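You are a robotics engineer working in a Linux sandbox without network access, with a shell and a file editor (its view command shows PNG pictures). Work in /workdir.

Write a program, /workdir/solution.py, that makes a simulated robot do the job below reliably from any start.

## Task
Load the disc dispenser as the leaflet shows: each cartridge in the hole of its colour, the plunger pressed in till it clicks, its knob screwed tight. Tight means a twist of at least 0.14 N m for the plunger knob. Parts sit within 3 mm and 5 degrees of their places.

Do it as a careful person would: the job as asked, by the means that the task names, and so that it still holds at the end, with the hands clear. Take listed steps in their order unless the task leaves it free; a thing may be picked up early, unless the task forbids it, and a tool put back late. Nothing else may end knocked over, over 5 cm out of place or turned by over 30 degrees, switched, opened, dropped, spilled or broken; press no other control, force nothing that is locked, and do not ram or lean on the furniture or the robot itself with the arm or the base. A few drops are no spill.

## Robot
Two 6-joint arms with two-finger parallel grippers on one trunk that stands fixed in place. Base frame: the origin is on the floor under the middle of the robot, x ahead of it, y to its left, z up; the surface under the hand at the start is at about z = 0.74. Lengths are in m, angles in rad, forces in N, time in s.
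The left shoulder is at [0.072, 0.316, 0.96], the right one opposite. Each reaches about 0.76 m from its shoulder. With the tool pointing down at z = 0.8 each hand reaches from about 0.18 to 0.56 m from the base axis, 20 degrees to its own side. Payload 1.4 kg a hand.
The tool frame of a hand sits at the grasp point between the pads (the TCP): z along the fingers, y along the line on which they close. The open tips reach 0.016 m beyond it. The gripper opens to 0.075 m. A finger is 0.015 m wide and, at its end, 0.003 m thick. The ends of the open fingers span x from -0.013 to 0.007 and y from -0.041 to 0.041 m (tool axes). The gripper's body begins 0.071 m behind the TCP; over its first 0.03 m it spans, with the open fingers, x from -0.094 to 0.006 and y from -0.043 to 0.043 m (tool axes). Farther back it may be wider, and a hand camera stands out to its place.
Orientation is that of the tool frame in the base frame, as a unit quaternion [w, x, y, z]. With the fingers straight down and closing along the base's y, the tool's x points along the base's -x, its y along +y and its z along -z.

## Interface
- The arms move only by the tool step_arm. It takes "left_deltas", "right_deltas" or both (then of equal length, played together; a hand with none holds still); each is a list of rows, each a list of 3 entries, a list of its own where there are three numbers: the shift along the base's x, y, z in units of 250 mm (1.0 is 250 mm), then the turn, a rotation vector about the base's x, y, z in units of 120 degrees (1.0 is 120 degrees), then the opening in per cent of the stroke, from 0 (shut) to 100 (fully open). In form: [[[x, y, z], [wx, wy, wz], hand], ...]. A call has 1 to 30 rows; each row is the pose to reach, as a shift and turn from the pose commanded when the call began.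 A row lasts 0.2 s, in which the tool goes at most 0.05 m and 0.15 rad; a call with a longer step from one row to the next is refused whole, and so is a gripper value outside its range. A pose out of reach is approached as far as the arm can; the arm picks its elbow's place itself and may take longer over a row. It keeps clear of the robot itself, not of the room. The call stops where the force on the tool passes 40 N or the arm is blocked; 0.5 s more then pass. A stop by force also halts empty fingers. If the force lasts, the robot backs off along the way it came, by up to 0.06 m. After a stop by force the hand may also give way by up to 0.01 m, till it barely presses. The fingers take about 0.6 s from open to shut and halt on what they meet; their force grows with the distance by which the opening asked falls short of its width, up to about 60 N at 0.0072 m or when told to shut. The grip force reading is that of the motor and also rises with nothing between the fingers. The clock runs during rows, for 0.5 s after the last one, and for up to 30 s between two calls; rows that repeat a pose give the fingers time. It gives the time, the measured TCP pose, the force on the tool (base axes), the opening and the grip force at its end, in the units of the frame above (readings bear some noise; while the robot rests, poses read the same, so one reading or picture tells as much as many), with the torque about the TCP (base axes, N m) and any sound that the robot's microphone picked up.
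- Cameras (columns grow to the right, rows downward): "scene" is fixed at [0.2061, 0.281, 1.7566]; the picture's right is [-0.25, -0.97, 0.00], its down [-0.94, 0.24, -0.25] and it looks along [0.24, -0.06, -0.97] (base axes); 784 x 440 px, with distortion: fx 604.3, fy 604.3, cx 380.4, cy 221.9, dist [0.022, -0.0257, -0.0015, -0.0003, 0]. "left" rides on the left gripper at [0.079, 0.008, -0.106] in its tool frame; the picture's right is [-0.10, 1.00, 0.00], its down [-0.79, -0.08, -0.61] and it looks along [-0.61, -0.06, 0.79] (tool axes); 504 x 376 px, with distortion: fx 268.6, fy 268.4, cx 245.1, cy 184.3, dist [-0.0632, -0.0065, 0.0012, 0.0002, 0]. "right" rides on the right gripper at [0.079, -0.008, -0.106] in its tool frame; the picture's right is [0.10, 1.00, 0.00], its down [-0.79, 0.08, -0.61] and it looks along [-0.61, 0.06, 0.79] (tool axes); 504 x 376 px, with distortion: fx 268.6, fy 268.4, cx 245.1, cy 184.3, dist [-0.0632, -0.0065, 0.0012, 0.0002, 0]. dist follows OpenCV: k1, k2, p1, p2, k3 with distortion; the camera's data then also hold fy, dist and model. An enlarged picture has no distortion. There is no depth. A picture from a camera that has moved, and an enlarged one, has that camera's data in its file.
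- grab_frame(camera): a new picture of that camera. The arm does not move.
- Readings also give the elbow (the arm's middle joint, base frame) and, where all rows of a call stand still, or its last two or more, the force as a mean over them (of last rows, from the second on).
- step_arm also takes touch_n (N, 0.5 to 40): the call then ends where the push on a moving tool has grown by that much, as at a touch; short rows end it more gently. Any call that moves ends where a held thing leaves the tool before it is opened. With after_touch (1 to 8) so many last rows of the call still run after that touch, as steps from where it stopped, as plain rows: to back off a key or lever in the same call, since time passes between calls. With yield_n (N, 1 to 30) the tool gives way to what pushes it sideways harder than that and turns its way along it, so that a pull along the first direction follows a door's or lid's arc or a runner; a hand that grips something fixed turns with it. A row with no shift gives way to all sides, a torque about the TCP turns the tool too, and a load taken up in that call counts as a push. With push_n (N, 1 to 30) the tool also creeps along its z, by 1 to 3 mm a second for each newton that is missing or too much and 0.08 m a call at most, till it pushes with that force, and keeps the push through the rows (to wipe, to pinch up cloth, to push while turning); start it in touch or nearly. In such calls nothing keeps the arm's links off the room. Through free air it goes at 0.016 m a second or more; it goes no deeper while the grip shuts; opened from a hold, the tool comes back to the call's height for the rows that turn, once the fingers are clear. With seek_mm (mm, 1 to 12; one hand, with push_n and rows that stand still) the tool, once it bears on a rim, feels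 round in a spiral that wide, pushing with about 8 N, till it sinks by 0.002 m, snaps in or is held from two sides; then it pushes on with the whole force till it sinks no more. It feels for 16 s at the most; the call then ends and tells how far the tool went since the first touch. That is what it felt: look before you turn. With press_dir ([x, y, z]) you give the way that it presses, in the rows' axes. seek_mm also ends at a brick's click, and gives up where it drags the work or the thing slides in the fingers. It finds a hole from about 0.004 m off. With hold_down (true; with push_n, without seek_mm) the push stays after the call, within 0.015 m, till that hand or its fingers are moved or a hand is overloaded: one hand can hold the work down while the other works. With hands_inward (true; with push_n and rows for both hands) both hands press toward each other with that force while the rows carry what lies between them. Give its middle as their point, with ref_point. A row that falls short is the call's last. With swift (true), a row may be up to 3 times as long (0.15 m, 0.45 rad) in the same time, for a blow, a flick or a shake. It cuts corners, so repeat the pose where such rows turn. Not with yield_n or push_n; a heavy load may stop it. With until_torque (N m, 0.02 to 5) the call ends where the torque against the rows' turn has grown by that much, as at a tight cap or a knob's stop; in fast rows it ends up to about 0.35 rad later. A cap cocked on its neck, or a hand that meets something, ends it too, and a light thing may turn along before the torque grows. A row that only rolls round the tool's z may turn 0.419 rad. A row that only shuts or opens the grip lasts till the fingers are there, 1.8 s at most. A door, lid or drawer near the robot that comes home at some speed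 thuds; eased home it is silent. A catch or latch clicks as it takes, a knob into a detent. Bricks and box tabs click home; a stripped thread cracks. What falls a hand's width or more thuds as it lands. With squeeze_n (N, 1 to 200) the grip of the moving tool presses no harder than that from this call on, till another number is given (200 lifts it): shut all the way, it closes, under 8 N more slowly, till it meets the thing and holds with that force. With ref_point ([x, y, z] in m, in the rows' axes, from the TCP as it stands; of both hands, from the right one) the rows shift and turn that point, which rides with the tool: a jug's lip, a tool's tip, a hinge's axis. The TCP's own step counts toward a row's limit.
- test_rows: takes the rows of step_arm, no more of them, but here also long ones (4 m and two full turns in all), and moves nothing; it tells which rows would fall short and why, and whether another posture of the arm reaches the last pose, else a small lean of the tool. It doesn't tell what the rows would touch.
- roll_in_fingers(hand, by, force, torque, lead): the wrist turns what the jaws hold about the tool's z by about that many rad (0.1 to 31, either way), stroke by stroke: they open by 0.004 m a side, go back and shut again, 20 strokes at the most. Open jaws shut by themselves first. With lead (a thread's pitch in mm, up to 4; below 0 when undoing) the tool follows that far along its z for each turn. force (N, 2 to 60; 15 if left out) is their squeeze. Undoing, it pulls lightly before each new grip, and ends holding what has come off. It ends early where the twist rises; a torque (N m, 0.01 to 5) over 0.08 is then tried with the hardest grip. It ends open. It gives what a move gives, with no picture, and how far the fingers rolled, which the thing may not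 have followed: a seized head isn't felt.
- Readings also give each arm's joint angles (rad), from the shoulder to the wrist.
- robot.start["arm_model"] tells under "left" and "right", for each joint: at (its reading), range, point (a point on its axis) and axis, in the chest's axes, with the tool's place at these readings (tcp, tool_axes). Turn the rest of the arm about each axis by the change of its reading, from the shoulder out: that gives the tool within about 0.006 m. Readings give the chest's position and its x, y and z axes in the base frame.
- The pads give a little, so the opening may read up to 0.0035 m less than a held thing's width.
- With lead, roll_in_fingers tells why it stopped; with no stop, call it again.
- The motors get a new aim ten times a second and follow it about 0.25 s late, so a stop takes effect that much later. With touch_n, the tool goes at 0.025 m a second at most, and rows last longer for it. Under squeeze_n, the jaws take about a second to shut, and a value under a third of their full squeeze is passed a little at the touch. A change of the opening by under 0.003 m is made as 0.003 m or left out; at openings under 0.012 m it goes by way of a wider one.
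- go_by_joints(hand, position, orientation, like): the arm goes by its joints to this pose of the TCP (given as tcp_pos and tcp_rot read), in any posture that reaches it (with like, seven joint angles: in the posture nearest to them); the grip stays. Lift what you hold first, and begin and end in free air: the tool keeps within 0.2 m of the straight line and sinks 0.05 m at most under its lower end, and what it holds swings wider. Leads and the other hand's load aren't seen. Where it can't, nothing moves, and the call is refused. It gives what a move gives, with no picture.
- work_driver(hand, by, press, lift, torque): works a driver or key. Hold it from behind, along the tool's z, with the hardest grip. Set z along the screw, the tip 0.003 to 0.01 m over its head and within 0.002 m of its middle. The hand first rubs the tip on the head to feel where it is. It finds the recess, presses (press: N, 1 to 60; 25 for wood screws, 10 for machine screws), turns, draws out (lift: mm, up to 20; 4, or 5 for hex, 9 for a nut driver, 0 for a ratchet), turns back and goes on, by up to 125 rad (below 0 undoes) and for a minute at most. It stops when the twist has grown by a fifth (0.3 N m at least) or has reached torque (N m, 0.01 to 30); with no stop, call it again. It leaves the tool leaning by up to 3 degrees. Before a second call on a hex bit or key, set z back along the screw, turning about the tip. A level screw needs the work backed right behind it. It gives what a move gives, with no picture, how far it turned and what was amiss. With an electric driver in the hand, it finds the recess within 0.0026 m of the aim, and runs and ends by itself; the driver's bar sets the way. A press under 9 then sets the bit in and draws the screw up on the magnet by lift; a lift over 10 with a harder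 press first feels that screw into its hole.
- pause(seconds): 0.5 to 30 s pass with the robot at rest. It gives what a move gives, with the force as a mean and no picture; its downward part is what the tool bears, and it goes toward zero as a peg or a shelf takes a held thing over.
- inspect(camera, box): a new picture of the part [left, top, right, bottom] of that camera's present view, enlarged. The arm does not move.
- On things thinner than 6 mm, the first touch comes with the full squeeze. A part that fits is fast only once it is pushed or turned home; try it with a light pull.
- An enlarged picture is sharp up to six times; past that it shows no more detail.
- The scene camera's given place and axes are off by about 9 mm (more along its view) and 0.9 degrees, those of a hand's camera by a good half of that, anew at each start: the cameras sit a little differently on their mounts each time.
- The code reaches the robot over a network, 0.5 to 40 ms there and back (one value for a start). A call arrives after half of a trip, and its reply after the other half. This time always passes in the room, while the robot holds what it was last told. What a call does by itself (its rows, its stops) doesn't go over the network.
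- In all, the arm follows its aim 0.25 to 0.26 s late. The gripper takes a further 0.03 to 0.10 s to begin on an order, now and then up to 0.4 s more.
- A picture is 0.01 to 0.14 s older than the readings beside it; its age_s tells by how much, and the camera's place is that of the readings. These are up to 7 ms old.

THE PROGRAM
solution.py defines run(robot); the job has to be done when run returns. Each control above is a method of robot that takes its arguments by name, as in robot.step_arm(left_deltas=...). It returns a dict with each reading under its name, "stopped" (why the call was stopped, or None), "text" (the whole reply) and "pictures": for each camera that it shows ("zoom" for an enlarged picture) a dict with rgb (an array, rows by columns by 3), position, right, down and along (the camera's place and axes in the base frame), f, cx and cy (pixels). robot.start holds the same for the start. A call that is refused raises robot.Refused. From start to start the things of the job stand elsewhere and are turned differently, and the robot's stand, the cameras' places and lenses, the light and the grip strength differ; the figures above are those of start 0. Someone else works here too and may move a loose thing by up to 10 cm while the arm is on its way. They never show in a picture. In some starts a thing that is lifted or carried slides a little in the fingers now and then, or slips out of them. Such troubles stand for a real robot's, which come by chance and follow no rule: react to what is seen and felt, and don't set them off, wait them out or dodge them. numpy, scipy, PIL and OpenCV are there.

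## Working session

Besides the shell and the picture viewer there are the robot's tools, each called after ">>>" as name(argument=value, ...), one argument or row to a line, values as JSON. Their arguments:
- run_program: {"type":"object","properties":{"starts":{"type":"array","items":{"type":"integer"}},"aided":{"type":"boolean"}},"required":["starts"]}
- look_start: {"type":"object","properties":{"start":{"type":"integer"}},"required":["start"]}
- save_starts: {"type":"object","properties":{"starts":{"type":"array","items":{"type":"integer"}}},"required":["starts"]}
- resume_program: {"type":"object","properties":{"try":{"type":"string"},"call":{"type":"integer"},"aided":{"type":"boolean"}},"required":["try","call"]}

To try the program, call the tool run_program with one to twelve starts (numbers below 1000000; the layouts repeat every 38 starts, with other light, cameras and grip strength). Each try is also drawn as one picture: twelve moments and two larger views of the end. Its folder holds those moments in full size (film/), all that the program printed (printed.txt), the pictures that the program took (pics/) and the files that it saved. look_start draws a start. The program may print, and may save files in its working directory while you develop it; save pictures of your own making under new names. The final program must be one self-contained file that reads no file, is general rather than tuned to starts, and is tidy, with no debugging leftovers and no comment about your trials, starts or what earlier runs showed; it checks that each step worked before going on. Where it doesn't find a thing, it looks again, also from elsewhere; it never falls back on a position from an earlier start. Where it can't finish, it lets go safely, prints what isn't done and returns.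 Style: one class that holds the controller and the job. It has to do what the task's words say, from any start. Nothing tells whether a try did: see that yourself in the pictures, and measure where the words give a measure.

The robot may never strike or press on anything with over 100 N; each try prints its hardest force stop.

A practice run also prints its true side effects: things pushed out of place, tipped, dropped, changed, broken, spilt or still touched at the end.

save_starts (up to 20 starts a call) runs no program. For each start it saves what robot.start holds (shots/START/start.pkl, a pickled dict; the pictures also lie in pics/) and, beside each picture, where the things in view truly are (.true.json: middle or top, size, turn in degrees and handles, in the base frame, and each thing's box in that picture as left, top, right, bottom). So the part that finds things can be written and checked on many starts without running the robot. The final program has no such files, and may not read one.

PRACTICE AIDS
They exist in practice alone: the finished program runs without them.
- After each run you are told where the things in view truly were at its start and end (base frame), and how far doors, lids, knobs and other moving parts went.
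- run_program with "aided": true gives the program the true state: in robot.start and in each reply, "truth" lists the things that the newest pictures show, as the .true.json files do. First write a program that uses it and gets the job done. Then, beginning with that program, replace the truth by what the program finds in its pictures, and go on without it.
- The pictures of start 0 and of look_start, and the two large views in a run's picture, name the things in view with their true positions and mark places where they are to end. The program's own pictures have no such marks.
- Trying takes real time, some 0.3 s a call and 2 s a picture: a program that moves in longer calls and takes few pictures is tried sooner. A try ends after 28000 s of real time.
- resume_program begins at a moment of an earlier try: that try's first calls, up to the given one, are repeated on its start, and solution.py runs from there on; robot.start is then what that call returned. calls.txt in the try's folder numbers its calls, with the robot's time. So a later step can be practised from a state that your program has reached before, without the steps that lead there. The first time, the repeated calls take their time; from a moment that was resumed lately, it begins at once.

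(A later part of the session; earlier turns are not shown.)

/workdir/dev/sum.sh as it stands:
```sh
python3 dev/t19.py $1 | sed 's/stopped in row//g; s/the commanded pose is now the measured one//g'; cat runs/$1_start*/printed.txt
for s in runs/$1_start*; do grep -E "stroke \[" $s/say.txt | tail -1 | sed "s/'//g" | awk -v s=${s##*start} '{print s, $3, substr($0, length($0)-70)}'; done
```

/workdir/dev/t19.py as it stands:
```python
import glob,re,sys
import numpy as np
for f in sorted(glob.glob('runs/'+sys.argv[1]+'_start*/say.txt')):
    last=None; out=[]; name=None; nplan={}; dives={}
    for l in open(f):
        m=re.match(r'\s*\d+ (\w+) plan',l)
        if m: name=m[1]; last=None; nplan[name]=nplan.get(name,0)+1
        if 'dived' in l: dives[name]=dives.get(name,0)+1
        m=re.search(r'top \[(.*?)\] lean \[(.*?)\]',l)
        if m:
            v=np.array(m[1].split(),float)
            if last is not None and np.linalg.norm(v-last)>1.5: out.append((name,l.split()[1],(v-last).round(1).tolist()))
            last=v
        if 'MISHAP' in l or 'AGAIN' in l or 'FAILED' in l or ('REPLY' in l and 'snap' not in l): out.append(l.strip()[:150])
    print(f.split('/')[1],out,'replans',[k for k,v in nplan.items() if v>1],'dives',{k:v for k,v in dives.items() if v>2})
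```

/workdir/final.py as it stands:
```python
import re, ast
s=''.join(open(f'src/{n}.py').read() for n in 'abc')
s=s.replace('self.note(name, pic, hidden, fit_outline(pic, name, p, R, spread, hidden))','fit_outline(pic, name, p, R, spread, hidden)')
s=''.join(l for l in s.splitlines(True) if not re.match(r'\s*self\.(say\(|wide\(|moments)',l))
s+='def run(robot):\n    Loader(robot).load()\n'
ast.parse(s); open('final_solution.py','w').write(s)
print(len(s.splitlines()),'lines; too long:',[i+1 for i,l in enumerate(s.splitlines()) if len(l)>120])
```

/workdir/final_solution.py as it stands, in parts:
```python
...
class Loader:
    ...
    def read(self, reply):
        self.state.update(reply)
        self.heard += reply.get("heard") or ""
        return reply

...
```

```bash
cd /workdir && sh dev/sum.sh 033; grep -h "purple plan" runs/033_start*/say.txt; grep -h placed runs/033_start67/say.txt; for s in 143 181 219 67; do grep -A12 "purple plan" runs/033_start$s/say.txt | cut -c1-130 | grep -E "trim|dived"; echo; done; ls runs/033_start67/film | tail -3
```

```text
033_start143 ["409     REPLY 380 {'stopped': ' 5 (left hand): the arm was blocked; '}", "413     REPLY 382 {'stopped': ' 8 (left hand): the arm was blocked; '}", "418     REPLY 384 {'stopped': ' 8 (left hand): the arm was blocked; '}"] replans [] dives {}
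033_start181 ["403     REPLY 391 {'stopped': ' 5 (left hand): the arm was blocked; '}", "408     REPLY 393 {'stopped': ' 8 (left hand): the arm was blocked; '}", "1026     REPLY 892 {'stopped': ' 5 (right hand): the arm was blocked; '}", '1030   MISHAP  5 (right hand): the arm was blocked;  call 893'] replans [] dives {}
033_start219 ["420     REPLY 396 {'stopped': ' 5 (left hand): the arm was blocked; '}", "425     REPLY 398 {'stopped': ' 8 (left hand): the arm was blocked; '}"] replans [] dives {}
033_start67 [('orange', 'trim', [1.6, 0.0, 1.1]), "398     REPLY 381 {'stopped': ' 5 (left hand): the arm was blocked; '}", "402     REPLY 383 {'stopped': ' 8 (left hand): the arm was blocked; '}"] replans [] dives {'red': 3}
143 [9, 3, 0.32, (0.29,), 0.4, 0.35, (0.27,), 0.3, 0.52, (0.45,), 2.7] call 898
181 [9, 1069   stroke [9, 0.61, (0.54,), 7.2] call 918
219 [13, 3, 0.27, (0.28,), 0.1, 0.25, (0.23,), 0.1, 0.47, (0.46,), 1.1] call 913
67 [13, 1, 0.21, (0.18,), 0.2, 0.33, (0.32,), 0.2, 0.55, (0.52,), 0.4] call 897
 233 purple plan (5.8, 'left', 60)
 229 purple plan (4.0, 'left', 55)
 229 purple plan (5.6, 'left', 55)
 221 purple plan (4.8, 'left', 60)
 125   placed -0.1
 172   placed -0.0
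 221   placed -0.3
 268   placed -0.3
 317   placed -0.0
 358   placed -0.1
 417   placed -0.0
 470   placed 5.6
1038   placed 0.7
 267     trim 0 [-2.3 -0.3 -9.1] [-0.5 -1.   0.6] top [-10.7  -0.4   1.3] lean [-0.5  0.2] #326
 268     trim 1 [-1.2  1.1 -9.6] [ 0.6  0.4 -0.1] top [-10.8  -0.4   1.3] lean [-0.5  0.4] #328
 270   dived 0.3 8.0 [ 0.6 -0.   6.7] top [-10.7  -0.3   1.3] lean [ 0.8 -0.1] #330

 260     trim 0 [-1.1 -1.1 -9.9] [ 0.6 -2.4  0.6] top [-8.1 -0.3  0.5] lean [-0.2  0.2] #298
 261     trim 1 [-0.8  0.2 -9.8] [ 0.9 -1.   0.7] top [-8.1 -0.3  0.5] lean [-0.1  0.5] #300
 263     trim 2 [ -1.9   0.9 -10.7] [-0.2 -0.4 -0.1] top [-8.1 -0.3  0.4] lean [-0.6  0.7] #302
 265   dived 0.3 8.0 [ 0.3 -0.4  4.6] top [-8.1 -0.3  0.5] lean [ 0.7 -0. ] #304

 264     trim 0 [ -1.2   2.3 -11.3] [0.7 0.9 0.4] top [-7.7 -0.5 -0.7] lean [-0.4  0.9] #272
 266     trim 1 [ -2.    1.6 -11.8] [-0.2  0.2 -0.1] top [-7.7 -0.5 -0.7] lean [-0.9  0.9] #274
 268   dived 0.3 8.0 [-0.5  0.5  2.7] top [-7.7 -0.5 -0.7] lean [ 0.4 -0. ] #276
 269   dived 0.3 12.0 [0.3 0.  6.6] top [-7.7 -0.4 -0.7] lean [ 0.6 -0.1] #278

 254     trim 0 [ -1.5  -1.5 -11.2] [ 0.3 -2.9  0.1] top [-7.5 -0.4  0.6] lean [-0.2  0.3] #214
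 255     trim 1 [ -1.    0.4 -11.2] [ 0.7 -1.1  0.6] top [-7.6 -0.5  0.6] lean [-0.1  0.7] #216
 257     trim 2 [ -1.6   1.  -11.6] [ 0.1 -0.5  0.1] top [-7.5 -0.5  0.6] lean [-0.2  0.7] #218
 258   dived 0.3 8.0 [ 0.6 -0.4  3.8] top [-7.6 -0.5  0.6] lean [ 1.1 -0.2] #220
 260   dived 0.3 12.0 [ 1.  -0.3  9.8] top [-7.6 -0.5  0.6] lean [ 1.6 -0.3] #222

09_769s.png
10_905s.png
11_1043s.png
```

View /workdir/runs/033_start67/film.png

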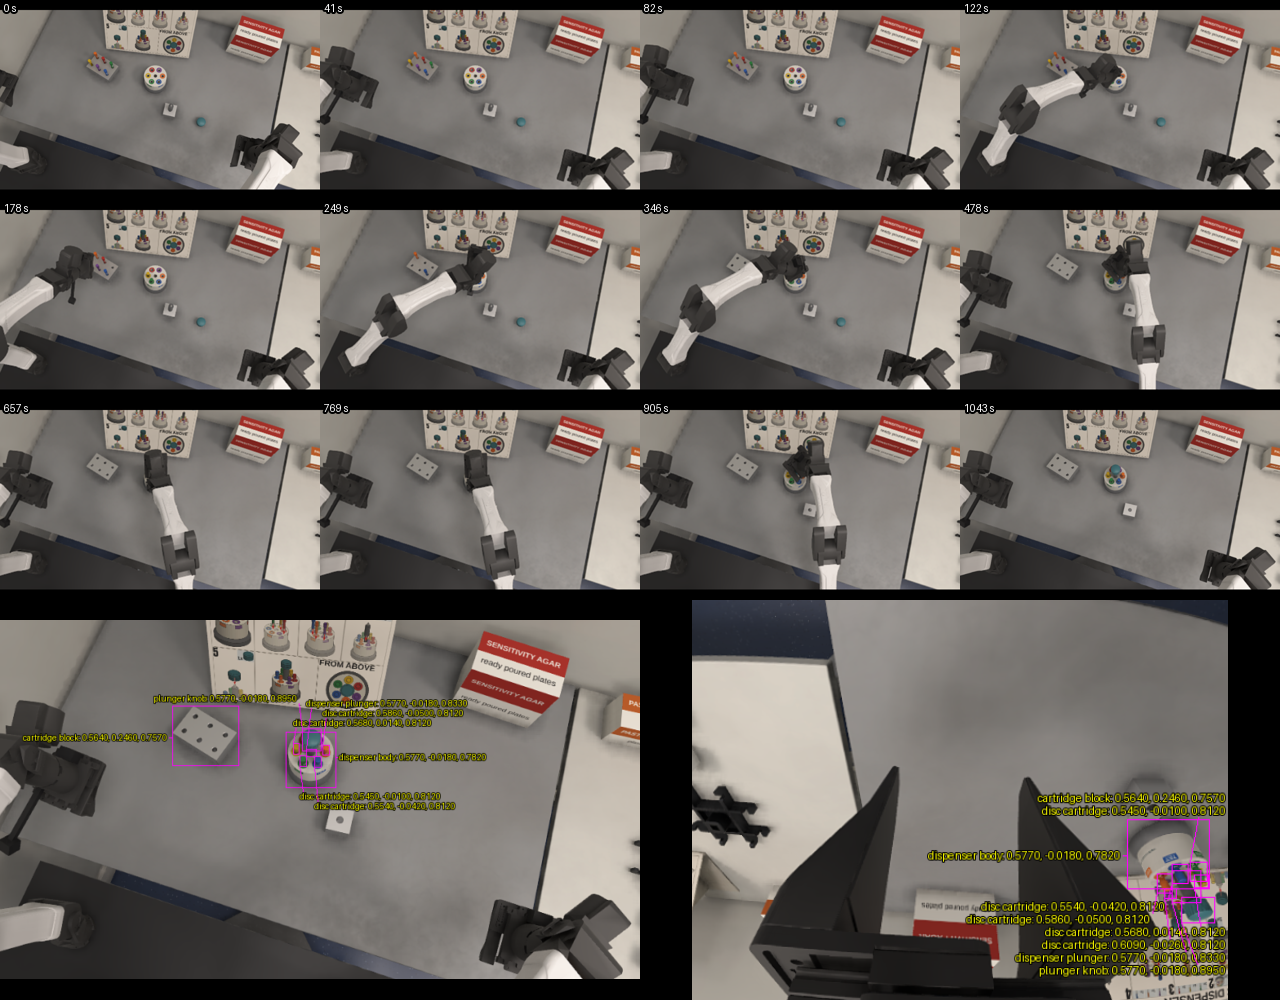

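```bash
cd /workdir && tail -14 runs/033_start181/say.txt | cut -c1-330; awk '/^## 88[5-9] /,/^## 894 /' runs/033_start181/texts.txt | grep -E "^##|right_wrist_force|right_moment|stopped|right_tcp_pos|mean" | cut -c1-200 | head -40
```

```text
 981   body [ 0.5789 -0.0123  0.8262] 47.2
 997   stroke [9, 0.04, '0.2', 0.07, '0.2', 0.09, '0.2', 0.14, '0.2', 0.11, '0.1', 0.02, '0.0', 0.1, '0.1', 0.11, '0.1'] call 869
1011   gripped 1 [-0.1  0.6 -2.7] 0.0388
1011   body [ 0.5787 -0.0128  0.8254] 47.1
1026     REPLY 892 {'stopped': 'stopped in row 5 (right hand): the arm was blocked; the commanded pose is now the measured one'}
1030   MISHAP stopped in row 5 (right hand): the arm was blocked; the commanded pose is now the measured one call 893
1036   placed -1.1
1036 strokes right 1.4 45.0
1047   aim off by right [ -7.  -3.   4.   2. -12.   5.] [[-27. -48.  46. -38. -41. -42.]]
1062   gripped 1 [-1.7 -1.  -0.3] 0.0388
1062   body [ 0.5808 -0.0149  0.8274] 46.8
1069   stroke [9, 0.61, (0.54,), '7.2'] call 918
1075   placed 0.4
1081 end real 1269 cpu 44 {'left': (array([  3.,  -1., -11.,   5.,  -4.,  -2.]), array([ 5., 25., 17., 21., 12., 11.])), 'right': (array([ -0., -14.,   8.,  -6.,  -4.,  -3.]), array([ 8., 29.,  8., 13., 11.,  6.]))}
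## 886 step_arm {'right_deltas': 6}
right_tcp_pos: [0.5735, -0.0161, 0.9074]
right_wrist_force: [1.8, -0.4, 7.4]
right_moment: [0.05, 0.09, 0.28]
## 887 pause {'seconds': 0.5}
left_mean force: [-0.13, -0.02, 0.12]
right_tcp_pos: [0.5735, -0.0161, 0.9074]
right_wrist_force: [2.4, 0.2, 7.5]
right_mean force: [2.76, 0.25, 7.46]
right_moment: [0.04, 0.06, 0.26]
## 888 pause {'seconds': 0.5}
left_mean force: [0.19, -0.03, -0.28]
right_tcp_pos: [0.5735, -0.0161, 0.9074]
right_wrist_force: [2.2, 0.0, 7.1]
right_mean force: [2.68, 0.22, 7.45]
right_moment: [0.1, 0.08, 0.3]
## 889 pause {'seconds': 0.5}
left_mean force: [0.07, 0.27, 0.05]
right_tcp_pos: [0.5735, -0.0161, 0.9074]
right_wrist_force: [3.4, 0.3, 7.3]
right_mean force: [2.31, 0.16, 7.54]
right_moment: [0.07, 0.07, 0.29]
## 891 step_arm {'right_deltas': 5}
left_mean force: [0.06, -0.1, 0.1]
right_tcp_pos: [0.5723, -0.0173, 0.905]
right_wrist_force: [3.1, 0.7, 12.0]
right_mean force: [3.03, 1.14, 12.23]
right_moment: [0.0, 0.12, 0.13]
## 892 step_arm {'right_deltas': 5}
right_tcp_pos: [0.5747, -0.0162, 0.9096]
right_wrist_force: [-0.4, -0.5, 1.3]
right_moment: [-0.15, 0.18, 0.11]
stopped in row 5 (right hand): the arm was blocked; the commanded pose is now the measured one
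## 893 pause {'seconds': 2}
left_mean force: [0.43, 0.13, 0.16]
right_tcp_pos: [0.5747, -0.0159, 0.9104]
right_wrist_force: [-0.4, -0.2, 0.5]
right_mean force: [-0.36, -0.63, 0.79]
right_moment: [0.01, -0.02, 0.03]
## 894 step_arm {'right_deltas': 5}
```

```bash
cd /workdir && cp -r src src_v9
```

```text
(no output)
```

>>> run_program(
  starts=[148,149,150,151,152,153,154,155,156,157,158,159],
)

```text
start 148: the program ran to its end; ended at 886 s after 800 calls; force stops 0; side effects: none; picture: runs/034_start148/film.png
truly, at the start (base frame, m): dispenser body middle [0.358, -0.014, 0.782], turned -11.0 degrees; disc cartridge middle [0.45, 0.161, 0.787], turned -102.0 degrees; disc cartridge middle [0.415, 0.214, 0.787], turned -102.0 degrees; disc cartridge middle [0.441, 0.117, 0.787], turned -102.0 degrees; disc cartridge middle [0.397, 0.126, 0.787], turned -102.0 degrees; disc cartridge middle [0.459, 0.205, 0.787], turned -102.0 degrees; disc cartridge middle [0.406, 0.17, 0.787], turned -102.0 degrees; dispenser plunger middle [0.437, -0.229, 0.803], turned -114.0 degrees; plunger knob middle [0.527, -0.057, 0.755], turned 106.0 degrees; cartridge block middle [0.428, 0.165, 0.757], turned -102.0 degrees; plunger block middle [0.437, -0.229, 0.76], turned -114.0 degrees
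truly, at the end (base frame, m): dispenser body middle [0.358, -0.014, 0.782], turned -11.0 degrees; disc cartridge middle [0.39, -0.003, 0.812], turned -144.0 degrees; disc cartridge middle [0.365, 0.019, 0.812], turned -151.0 degrees; disc cartridge middle [0.333, 0.009, 0.812], turned -124.0 degrees; disc cartridge middle [0.327, -0.024, 0.812], turned -136.0 degrees; disc cartridge middle [0.352, -0.046, 0.812], turned -140.0 degrees; disc cartridge middle [0.383, -0.035, 0.812], turned -148.0 degrees; dispenser plunger middle [0.358, -0.014, 0.833], turned -83.0 degrees; plunger knob middle [0.358, -0.014, 0.895], turned 121.0 degrees; cartridge block middle [0.428, 0.165, 0.757], turned -102.0 degrees; plunger block middle [0.437, -0.229, 0.76], turned -114.0 degrees

start 149: the program ran to its end; ended at 894 s after 797 calls; force stops 0; side effects: none; picture: runs/034_start149/film.png
truly, at the start (base frame, m): dispenser body middle [0.431, -0.062, 0.782], turned 73.0 degrees; disc cartridge middle [0.452, 0.142, 0.787], turned -90.0 degrees; disc cartridge middle [0.408, 0.187, 0.787], turned -90.0 degrees; disc cartridge middle [0.452, 0.097, 0.787], turned -90.0 degrees; disc cartridge middle [0.407, 0.097, 0.787], turned -90.0 degrees; disc cartridge middle [0.453, 0.187, 0.787], turned -90.0 degrees; disc cartridge middle [0.407, 0.142, 0.787], turned -90.0 degrees; dispenser plunger middle [0.59, -0.223, 0.803], turned -103.0 degrees; plunger knob middle [0.441, -0.178, 0.755], turned -95.0 degrees; cartridge block middle [0.43, 0.142, 0.757], turned -90.0 degrees; plunger block middle [0.59, -0.223, 0.76], turned -103.0 degrees
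truly, at the end (base frame, m): dispenser body middle [0.43, -0.061, 0.782], turned 72.0 degrees; disc cartridge middle [0.424, -0.028, 0.812], turned -94.0 degrees; disc cartridge middle [0.399, -0.05, 0.812], turned -120.0 degrees; disc cartridge middle [0.406, -0.083, 0.812], turned -104.0 degrees; disc cartridge middle [0.437, -0.094, 0.812], turned -122.0 degrees; disc cartridge middle [0.462, -0.071, 0.812], turned -93.0 degrees; disc cartridge middle [0.455, -0.039, 0.812], turned -81.0 degrees; dispenser plunger middle [0.43, -0.061, 0.833], turned -79.0 degrees; plunger knob middle [0.43, -0.061, 0.895], turned -81.0 degrees; cartridge block middle [0.43, 0.142, 0.757], turned -90.0 degrees

start 150: the program ran to its end; ended at 903 s after 801 calls; force stops 0; side effects: none; picture: runs/034_start150/film.png
truly, at the start (base frame, m): dispenser body middle [0.483, -0.023, 0.782], turned 8.0 degrees; disc cartridge middle [0.472, 0.135, 0.787], turned -104.0 degrees; disc cartridge middle [0.44, 0.19, 0.787], turned -104.0 degrees; disc cartridge middle [0.462, 0.092, 0.787], turned -104.0 degrees; disc cartridge middle [0.418, 0.103, 0.787], turned -104.0 degrees; disc cartridge middle [0.483, 0.179, 0.787], turned -104.0 degrees; disc cartridge middle [0.429, 0.146, 0.787], turned -104.0 degrees; dispenser plunger middle [0.44, -0.22, 0.803], turned -101.0 degrees; plunger knob middle [0.373, -0.041, 0.755], turned -172.0 degrees; cartridge block middle [0.451, 0.141, 0.757], turned -104.0 degrees; plunger block middle [0.44, -0.22, 0.76], turned -101.0 degrees
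truly, at the end (base frame, m): dispenser body middle [0.483, -0.024, 0.782], turned 6.0 degrees; disc cartridge middle [0.51, -0.004, 0.812], turned -120.0 degrees; disc cartridge middle [0.479, 0.01, 0.812], turned -134.0 degrees; disc cartridge middle [0.453, -0.01, 0.812], turned -118.0 degrees; disc cartridge middle [0.456, -0.043, 0.812], turned -128.0 degrees; disc cartridge middle [0.486, -0.057, 0.812], turned -120.0 degrees; disc cartridge middle [0.513, -0.038, 0.812], turned -90.0 degrees; dispenser plunger middle [0.483, -0.024, 0.833], turned -84.0 degrees; plunger knob middle [0.483, -0.024, 0.895], turned 179.0 degrees; cartridge block middle [0.451, 0.141, 0.757], turned -104.0 degrees; plunger block middle [0.44, -0.22, 0.76], turned -101.0 degrees

start 151: the program ran to its end; ended at 926 s after 778 calls; force stops 0; side effects: none; picture: runs/034_start151/film.png
truly, at the start (base frame, m): dispenser body middle [0.476, -0.021, 0.782], turned 88.0 degrees; disc cartridge middle [0.556, 0.237, 0.787], turned -78.0 degrees; disc cartridge middle [0.502, 0.271, 0.787], turned -78.0 degrees; disc cartridge middle [0.566, 0.193, 0.787], turned -78.0 degrees; disc cartridge middle [0.522, 0.183, 0.787], turned -78.0 degrees; disc cartridge middle [0.546, 0.281, 0.787], turned -78.0 degrees; disc cartridge middle [0.512, 0.227, 0.787], turned -78.0 degrees; dispenser plunger middle [0.602, -0.164, 0.803], turned -89.0 degrees; plunger knob middle [0.465, -0.302, 0.755], turned -161.0 degrees
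truly, at the end (base frame, m): dispenser body middle [0.473, -0.018, 0.782], turned 79.0 degrees; disc cartridge middle [0.462, 0.013, 0.812], turned -115.0 degrees; disc cartridge middle [0.441, -0.011, 0.812], turned -122.0 degrees; disc cartridge middle [0.452, -0.043, 0.812], turned -116.0 degrees; disc cartridge middle [0.484, -0.049, 0.812], turned -92.0 degrees; disc cartridge middle [0.506, -0.023, 0.812], turned -121.0 degrees; disc cartridge middle [0.495, 0.008, 0.812], turned -112.0 degrees; dispenser plunger middle [0.473, -0.018, 0.833], turned -78.0 degrees; plunger knob middle [0.473, -0.018, 0.895], turned -134.0 degrees; cartridge block middle [0.534, 0.232, 0.757], turned -78.0 degrees

start 152: the program ran to its end; ended at 888 s after 842 calls; force stops 0; side effects: none; picture: runs/034_start152/film.png
truly, at the start (base frame, m): dispenser body middle [0.419, 0.122, 0.782], turned 61.0 degrees; disc cartridge middle [0.522, 0.318, 0.787], turned -100.0 degrees; disc cartridge middle [0.486, 0.371, 0.787], turned -100.0 degrees; disc cartridge middle [0.514, 0.274, 0.787], turned -100.0 degrees; disc cartridge middle [0.47, 0.282, 0.787], turned -100.0 degrees; disc cartridge middle [0.53, 0.363, 0.787], turned -100.0 degrees; disc cartridge middle [0.478, 0.327, 0.787], turned -100.0 degrees; dispenser plunger middle [0.506, -0.041, 0.803], turned -74.0 degrees; plunger knob middle [0.602, -0.109, 0.755], turned -24.0 degrees; plunger block middle [0.506, -0.041, 0.76], turned -74.0 degrees; cartridge block middle [0.5, 0.322, 0.757], turned -100.0 degrees
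truly, at the end (base frame, m): dispenser body middle [0.419, 0.123, 0.782], turned 59.0 degrees; disc cartridge middle [0.419, 0.156, 0.812], turned -117.0 degrees; disc cartridge middle [0.39, 0.14, 0.812], turned -129.0 degrees; disc cartridge middle [0.39, 0.108, 0.812], turned -128.0 degrees; disc cartridge middle [0.418, 0.091, 0.812], turned -151.0 degrees; disc cartridge middle [0.447, 0.107, 0.812], turned -156.0 degrees; disc cartridge middle [0.447, 0.14, 0.812], turned -109.0 degrees; dispenser plunger middle [0.419, 0.123, 0.833], turned -74.0 degrees; plunger knob middle [0.419, 0.123, 0.895], turned 6.0 degrees; cartridge block middle [0.5, 0.322, 0.757], turned -100.0 degrees; rotor bucket middle [0.315, -0.79, 0.773], turned -90.0 degrees; rotor bucket middle [0.395, -0.79, 0.773], turned -90.0 degrees

start 153: the program ran to its end; ended at 1032 s after 879 calls; force stops 0; side effects: none; picture: runs/034_start153/film.png
truly, at the start (base frame, m): dispenser body middle [0.567, -0.06, 0.782], turned 105.0 degrees; disc cartridge middle [0.521, 0.157, 0.787], turned -62.0 degrees; disc cartridge middle [0.46, 0.176, 0.787], turned -62.0 degrees; disc cartridge middle [0.542, 0.118, 0.787], turned -62.0 degrees; disc cartridge middle [0.503, 0.097, 0.787], turned -62.0 degrees; disc cartridge middle [0.5, 0.197, 0.787], turned -62.0 degrees; disc cartridge middle [0.481, 0.136, 0.787], turned -62.0 degrees; dispenser plunger middle [0.48, -0.231, 0.803], turned -62.0 degrees; plunger knob middle [0.561, -0.188, 0.755], turned 33.0 degrees; plunger block middle [0.48, -0.231, 0.76], turned -62.0 degrees
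truly, at the end (base frame, m): dispenser body middle [0.567, -0.061, 0.782], turned 103.0 degrees; disc cartridge middle [0.545, -0.037, 0.812], turned -81.0 degrees; disc cartridge middle [0.535, -0.068, 0.812], turned -84.0 degrees; disc cartridge middle [0.558, -0.092, 0.812], turned -82.0 degrees; disc cartridge middle [0.59, -0.085, 0.812], turned -71.0 degrees; disc cartridge middle [0.6, -0.053, 0.812], turned -57.0 degrees; disc cartridge middle [0.577, -0.029, 0.812], turned -91.0 degrees; dispenser plunger middle [0.567, -0.061, 0.833], turned -50.0 degrees; plunger knob middle [0.567, -0.061, 0.895], turned 55.0 degrees; cartridge block middle [0.501, 0.147, 0.757], turned -62.0 degrees; plunger block middle [0.48, -0.231, 0.76], turned -62.0 degrees

start 154: the program ran to its end; ended at 903 s after 794 calls; force stops 0; side effects: none; picture: runs/034_start154/film.png
truly, at the start (base frame, m): dispenser body middle [0.453, 0.01, 0.782], turned 117.0 degrees; disc cartridge middle [0.531, 0.251, 0.787], turned -80.0 degrees; disc cartridge middle [0.479, 0.288, 0.787], turned -80.0 degrees; disc cartridge middle [0.538, 0.207, 0.787], turned -80.0 degrees; disc cartridge middle [0.494, 0.199, 0.787], turned -80.0 degrees; disc cartridge middle [0.523, 0.296, 0.787], turned -80.0 degrees; disc cartridge middle [0.486, 0.244, 0.787], turned -80.0 degrees; dispenser plunger middle [0.455, -0.159, 0.803], turned -111.0 degrees; plunger knob middle [0.52, -0.341, 0.755], turned 141.0 degrees; plunger block middle [0.455, -0.159, 0.76], turned -111.0 degrees
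truly, at the end (base frame, m): dispenser body middle [0.452, 0.01, 0.782], turned 116.0 degrees; disc cartridge middle [0.425, 0.028, 0.812], turned -101.0 degrees; disc cartridge middle [0.423, -0.005, 0.812], turned -119.0 degrees; disc cartridge middle [0.45, -0.023, 0.812], turned -110.0 degrees; disc cartridge middle [0.48, -0.008, 0.812], turned -84.0 degrees; disc cartridge middle [0.482, 0.024, 0.812], turned -134.0 degrees; disc cartridge middle [0.455, 0.043, 0.812], turned -130.0 degrees; dispenser plunger middle [0.452, 0.01, 0.833], turned -90.0 degrees; plunger knob middle [0.452, 0.01, 0.895], turned -175.0 degrees; cartridge block middle [0.508, 0.247, 0.757], turned -80.0 degrees; plunger block middle [0.455, -0.159, 0.76], turned -111.0 degrees

start 155: the program ran to its end; ended at 888 s after 764 calls; force stops 0; side effects: none; picture: runs/034_start155/film.png
truly, at the start (base frame, m): dispenser body middle [0.436, -0.007, 0.782], turned -102.0 degrees; disc cartridge middle [0.521, 0.257, 0.787], turned -58.0 degrees; disc cartridge middle [0.459, 0.272, 0.787], turned -58.0 degrees; disc cartridge middle [0.544, 0.219, 0.787], turned -58.0 degrees; disc cartridge middle [0.506, 0.195, 0.787], turned -58.0 degrees; disc cartridge middle [0.497, 0.295, 0.787], turned -58.0 degrees; disc cartridge middle [0.482, 0.233, 0.787], turned -58.0 degrees; dispenser plunger middle [0.538, -0.173, 0.803], turned -72.0 degrees; plunger knob middle [0.429, -0.221, 0.755], turned 80.0 degrees; plunger block middle [0.538, -0.173, 0.76], turned -72.0 degrees; cartridge block middle [0.502, 0.245, 0.757], turned -58.0 degrees
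truly, at the end (base frame, m): dispenser body middle [0.436, -0.007, 0.782], turned -103.0 degrees; disc cartridge middle [0.446, -0.039, 0.812], turned -96.0 degrees; disc cartridge middle [0.469, -0.015, 0.812], turned -94.0 degrees; disc cartridge middle [0.459, 0.017, 0.812], turned -86.0 degrees; disc cartridge middle [0.427, 0.024, 0.812], turned -83.0 degrees; disc cartridge middle [0.404, 0.0, 0.812], turned -100.0 degrees; disc cartridge middle [0.414, -0.032, 0.812], turned -94.0 degrees; dispenser plunger middle [0.436, -0.007, 0.833], turned -51.0 degrees; plunger knob middle [0.436, -0.007, 0.895], turned 105.0 degrees; cartridge block middle [0.502, 0.245, 0.757], turned -58.0 degrees

start 156: the program ran to its end; ended at 905 s after 805 calls; force stops 0; side effects: none; picture: runs/034_start156/film.png
truly, at the start (base frame, m): dispenser body middle [0.448, -0.018, 0.782], turned 135.0 degrees; disc cartridge middle [0.561, 0.154, 0.787], turned -99.0 degrees; disc cartridge middle [0.524, 0.206, 0.787], turned -99.0 degrees; disc cartridge middle [0.555, 0.11, 0.787], turned -99.0 degrees; disc cartridge middle [0.51, 0.117, 0.787], turned -99.0 degrees; disc cartridge middle [0.568, 0.199, 0.787], turned -99.0 degrees; disc cartridge middle [0.517, 0.161, 0.787], turned -99.0 degrees; dispenser plunger middle [0.626, -0.202, 0.803], turned -128.0 degrees; plunger knob middle [0.54, -0.187, 0.755], turned 69.0 degrees; plunger block middle [0.626, -0.202, 0.76], turned -128.0 degrees; cartridge block middle [0.539, 0.158, 0.757], turned -99.0 degrees
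truly, at the end (base frame, m): dispenser body middle [0.448, -0.018, 0.782], turned 135.0 degrees; disc cartridge middle [0.416, -0.009, 0.812], turned -125.0 degrees; disc cartridge middle [0.424, -0.041, 0.812], turned -132.0 degrees; disc cartridge middle [0.456, -0.049, 0.812], turned -123.0 degrees; disc cartridge middle [0.479, -0.026, 0.812], turned -117.0 degrees; disc cartridge middle [0.471, 0.006, 0.812], turned -124.0 degrees; disc cartridge middle [0.439, 0.014, 0.812], turned -120.0 degrees; dispenser plunger middle [0.448, -0.018, 0.833], turned -104.0 degrees; plunger knob middle [0.448, -0.018, 0.895], turned 92.0 degrees; cartridge block middle [0.539, 0.158, 0.757], turned -99.0 degrees

start 157: the program ran to its end; ended at 886 s after 814 calls; force stops 0; side effects: none; picture: runs/034_start157/film.png
truly, at the start (base frame, m): dispenser body middle [0.421, 0.041, 0.782], turned -67.0 degrees; disc cartridge middle [0.509, 0.217, 0.787], turned -87.0 degrees; disc cartridge middle [0.461, 0.259, 0.787], turned -87.0 degrees; disc cartridge middle [0.511, 0.172, 0.787], turned -87.0 degrees; disc cartridge middle [0.466, 0.169, 0.787], turned -87.0 degrees; disc cartridge middle [0.506, 0.261, 0.787], turned -87.0 degrees; disc cartridge middle [0.464, 0.214, 0.787], turned -87.0 degrees; dispenser plunger middle [0.45, -0.097, 0.803], turned -83.0 degrees; plunger knob middle [0.483, -0.244, 0.755], turned -2.0 degrees; cartridge block middle [0.486, 0.215, 0.757], turned -87.0 degrees; plunger block middle [0.45, -0.097, 0.76], turned -83.0 degrees
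truly, at the end (base frame, m): dispenser body middle [0.421, 0.041, 0.782], turned -67.0 degrees; disc cartridge middle [0.447, 0.021, 0.812], turned -133.0 degrees; disc cartridge middle [0.451, 0.054, 0.812], turned -94.0 degrees; disc cartridge middle [0.425, 0.074, 0.812], turned -104.0 degrees; disc cartridge middle [0.394, 0.062, 0.812], turned -86.0 degrees; disc cartridge middle [0.39, 0.029, 0.812], turned -123.0 degrees; disc cartridge middle [0.416, 0.009, 0.812], turned -127.0 degrees; dispenser plunger middle [0.421, 0.041, 0.833], turned -75.0 degrees; plunger knob middle [0.421, 0.041, 0.895], turned 31.0 degrees; cartridge block middle [0.486, 0.215, 0.757], turned -87.0 degrees

start 158: the program ran to its end; ended at 895 s after 823 calls; force stops 0; side effects: none; picture: runs/034_start158/film.png
truly, at the start (base frame, m): dispenser body middle [0.45, -0.039, 0.782], turned -178.0 degrees; disc cartridge middle [0.507, 0.201, 0.787], turned -57.0 degrees; disc cartridge middle [0.445, 0.214, 0.787], turned -57.0 degrees; disc cartridge middle [0.532, 0.163, 0.787], turned -57.0 degrees; disc cartridge middle [0.494, 0.139, 0.787], turned -57.0 degrees; disc cartridge middle [0.483, 0.239, 0.787], turned -57.0 degrees; disc cartridge middle [0.469, 0.177, 0.787], turned -57.0 degrees; dispenser plunger middle [0.59, -0.115, 0.803], turned -121.0 degrees; plunger knob middle [0.446, -0.173, 0.755], turned -155.0 degrees; plunger block middle [0.59, -0.115, 0.76], turned -121.0 degrees; cartridge block middle [0.488, 0.189, 0.757], turned -57.0 degrees
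truly, at the end (base frame, m): dispenser body middle [0.447, -0.036, 0.782], turned 177.0 degrees; disc cartridge middle [0.417, -0.051, 0.812], turned -94.0 degrees; disc cartridge middle [0.445, -0.069, 0.812], turned -94.0 degrees; disc cartridge middle [0.474, -0.054, 0.812], turned -77.0 degrees; disc cartridge middle [0.476, -0.021, 0.812], turned -89.0 degrees; disc cartridge middle [0.448, -0.003, 0.812], turned -102.0 degrees; disc cartridge middle [0.419, -0.018, 0.812], turned -98.0 degrees; dispenser plunger middle [0.447, -0.036, 0.833], turned -113.0 degrees; plunger knob middle [0.447, -0.036, 0.895], turned -143.0 degrees; cartridge block middle [0.488, 0.189, 0.757], turned -57.0 degrees

start 159: the program ran to its end; ended at 882 s after 766 calls; force stops 0; side effects: none; picture: runs/034_start159/film.png
truly, at the start (base frame, m): dispenser body middle [0.484, 0.044, 0.782], turned -174.0 degrees; disc cartridge middle [0.503, 0.246, 0.787], turned -77.0 degrees; disc cartridge middle [0.449, 0.28, 0.787], turned -77.0 degrees; disc cartridge middle [0.513, 0.203, 0.787], turned -77.0 degrees; disc cartridge middle [0.47, 0.192, 0.787], turned -77.0 degrees; disc cartridge middle [0.493, 0.29, 0.787], turned -77.0 degrees; disc cartridge middle [0.459, 0.236, 0.787], turned -77.0 degrees; dispenser plunger middle [0.417, -0.179, 0.803], turned -126.0 degrees; plunger knob middle [0.495, -0.273, 0.755], turned -40.0 degrees; plunger block middle [0.417, -0.179, 0.76], turned -126.0 degrees; cartridge block middle [0.481, 0.241, 0.757], turned -77.0 degrees
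truly, at the end (base frame, m): dispenser body middle [0.483, 0.043, 0.782], turned -176.0 degrees; disc cartridge middle [0.455, 0.025, 0.812], turned -106.0 degrees; disc cartridge middle [0.485, 0.011, 0.812], turned -109.0 degrees; disc cartridge middle [0.513, 0.029, 0.812], turned -97.0 degrees; disc cartridge middle [0.51, 0.062, 0.812], turned -111.0 degrees; disc cartridge middle [0.48, 0.076, 0.812], turned -125.0 degrees; disc cartridge middle [0.454, 0.058, 0.812], turned -120.0 degrees; dispenser plunger middle [0.483, 0.043, 0.833], turned -106.0 degrees; plunger knob middle [0.483, 0.043, 0.895], turned -1.0 degrees; cartridge block middle [0.481, 0.241, 0.757], turned -77.0 degrees; plunger block middle [0.417, -0.179, 0.76], turned -126.0 degrees
```

```bash
cd /workdir && sh dev/sum.sh 034 | cut -c1-260
```

```text
034_start148 [] replans [] dives {}
034_start149 [] replans [] dives {}
034_start150 [] replans [] dives {}
034_start151 [] replans [] dives {}
034_start152 [] replans ['plunger'] dives {}
034_start153 ["412     REPLY 373 {'stopped': ' 5 (right hand): the arm was blocked; '}"] replans [] dives {}
034_start154 [('purple', 'trim', [0.8, -0.2, 1.7])] replans [] dives {}
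034_start155 [] replans [] dives {}
034_start156 [('green', 'trim', [1.1, 0.0, 1.8]), "388     REPLY 366 {'stopped': ' 5 (right hand): the arm was blocked; '}", ('knob', 'over', [1.5, -0.1, 3.0])] replans [] dives {}
034_start157 [] replans [] dives {}
034_start158 [] replans [] dives {}
034_start159 [] replans [] dives {}
148 [13, 3, 0.34, (0.31,), 0.1, 0.34, (0.32,), 0.2, 0.48, (0.39,), 0.3] call 794
149 [9, .1, 0.25, (0.24,), 0.2, 0.29, (0.26,), 0.2, 0.5, (0.48,), 0.8] call 791
150 [9, .0, 0.29, (0.29,), 0.1, 0.3, (0.32,), 0.1, 0.58, (0.55,), 1.7] call 795
151 [15, 1, 0.31, (0.24,), 0.2, 0.32, (0.31,), 0.4, 0.63, (0.52,), 2.4] call 772
152 [9, .2, 0.3, (0.26,), 0.2, 0.28, (0.26,), 0.3, 0.54, (0.48,), 1.6] call 836
153 [13, 13, 0.37, (0.28,), 0.3, 0.28, (0.28,), 0.3, 0.51, (0.4,), 0.9] call 873
154 [9, 1, 0.31, (0.27,), 0.2, 0.25, (0.26,), 0.2, 0.47, (0.39,), 0.3] call 788
155 [9, 9, 0.29, (0.25,), 0.1, 0.25, (0.24,), 0.1, 0.62, (0.59,), 0.8] call 757
156 [9, 3, 0.26, (0.25,), 0.3, 0.44, (0.37,), 0.3, 0.64, (0.55,), 0.4] call 799
157 [13, 2, 0.25, (0.24,), 0.2, 0.31, (0.31,), 0.2, 0.58, (0.56,), 0.4] call 808
158 [15,  884   stroke [15, 0.28, (0.23,), 0.1, 0.44, (0.39,), 0.2] call 817
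159 [9, 1, 0.31, (0.26,), 0.2, 0.26, (0.22,), 0.0, 0.56, (0.51,), 0.3] call 760
```

```bash
cd /workdir && python3 final.py && python3 - <<'E'
import ast,re
s=open('final_solution.py').read(); t=ast.parse(s)
for f in ast.walk(t):
    if isinstance(f,ast.FunctionDef):
        st={n.id for n in ast.walk(f) if isinstance(n,ast.Name) and isinstance(n.ctx,ast.Store)}|{a.arg for a in f.args.args}
        ld={n.id for n in ast.walk(f) if isinstance(n,ast.Name) and isinstance(n.ctx,ast.Load)}
        u=st-ld-{'_','self'}
        if u: print(f.name,'unused',u)
        if len(re.findall(r'\b'+f.name+r'\b',s))<2: print('never used',f.name)
for n in t.body:
    if isinstance(n,ast.Assign):
        for x in ast.walk(n.targets[0]):
            if isinstance(x,ast.Name) and len(re.findall(r'\b'+x.id+r'\b',s))<2: print('unused const',x.id)
print(re.findall(r'.*(?:say|note\(|moments|open\(|truth|pickle|start \d|trial|debug).*',s))
E
grep -n -B3 -A3 "^class Loader\|^def run\|^# Outlines" final_solution.py | head -40; sed -n '/def twist_knob/,/def screw_knob/p' final_solution.py; tail -22 final_solution.py
```

```text
1335 lines; too long: []
never used run
never used __init__
['REACH = 0.69  # from a shoulder, on the level; what lies farther is no part but, say, its picture on the leaflet', '    trial poses finds the edges; least squares then settle the outline on them.']
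158-            "centre": np.array([raw["cx"], raw["cy"]])}
159-
160-
161:# Outlines: lists of (rows of point, tangent and outward direction; the look of the face inside)
162-
163-def rim(radius, z, angles, centre=(0, 0)):
164-    """Outline rows for a circle about an upright axis."""
--
430-    return max((0.905 if name == "knob" else 0.878) + SHAPES[name].length - p[2], 0.02)
431-
432-
433:class Loader:
434-    """Controls one arm at a time, self.hand, and does the job with it. A step that goes wrong raises RuntimeError."""
435-
436-    def __init__(self, robot):
--
1331-            print("The hand could not be taken clear:", trouble)
1332-
1333-
1334:def run(robot):
1335-    Loader(robot).load()
    def twist_knob(self, angle, push):
        """Turn the held knob clockwise till it is tight or takes the body along; whether it is tight, and the push.

        The push holds the body on the table. It is harder, and the steps are shorter, once the knob is seating.
        """
        heading, moment, twist = self.poses["body"][1], self.hand + "_moment", 0
        self.press(push)
        while angle > 0.03:
            step = min(0.21 if push == RUNNING and twist < FRICTION else 0.07, angle)
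            self.swivel(self.held_pose()[0], -step, step / (2 * np.pi) * LEAD, push)
            angle -= step
            twist = self.state[moment][2]
            if twist > FRICTION:
                twist = np.mean([twist] + [self.read(self.robot.pause(seconds=0.5))[moment][2] for _ in range(3)])
            dragged = self.see_body() and rotvec(heading @ self.poses["body"][1].T)[2] > 0.05
            if dragged or twist > TIGHT:
                return twist > TIGHT - 0.1 * (push == HOLDING), HOLDING
            if push == RUNNING and twist > FRICTION + 0.02:
                push = SEATING
                self.press(push)
        return False, push if twist > FRICTION else RUNNING

    def screw_knob(self):
        if self.held and self.entered(self.held[0]):
            self.let_go()
        elif self.held:
            self.rise(self.tool()[0][2] + carry_lift(self.held[0], self.held_pose()[0]))
            self.set_down()
        self.park()

    def load(self):
        try:
            for name in ORDER:
                self.persist(name)
                self.placed.append(name)
        except (RuntimeError, LookupError, ValueError) as trouble:
            print("Not done:", ", ".join(ORDER[len(self.placed):]), "-", trouble)
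        try:
            self.withdraw()
        except (RuntimeError, self.robot.Refused) as trouble:
            print("The hand could not be taken clear:", trouble)


def run(robot):
    Loader(robot).load()
```

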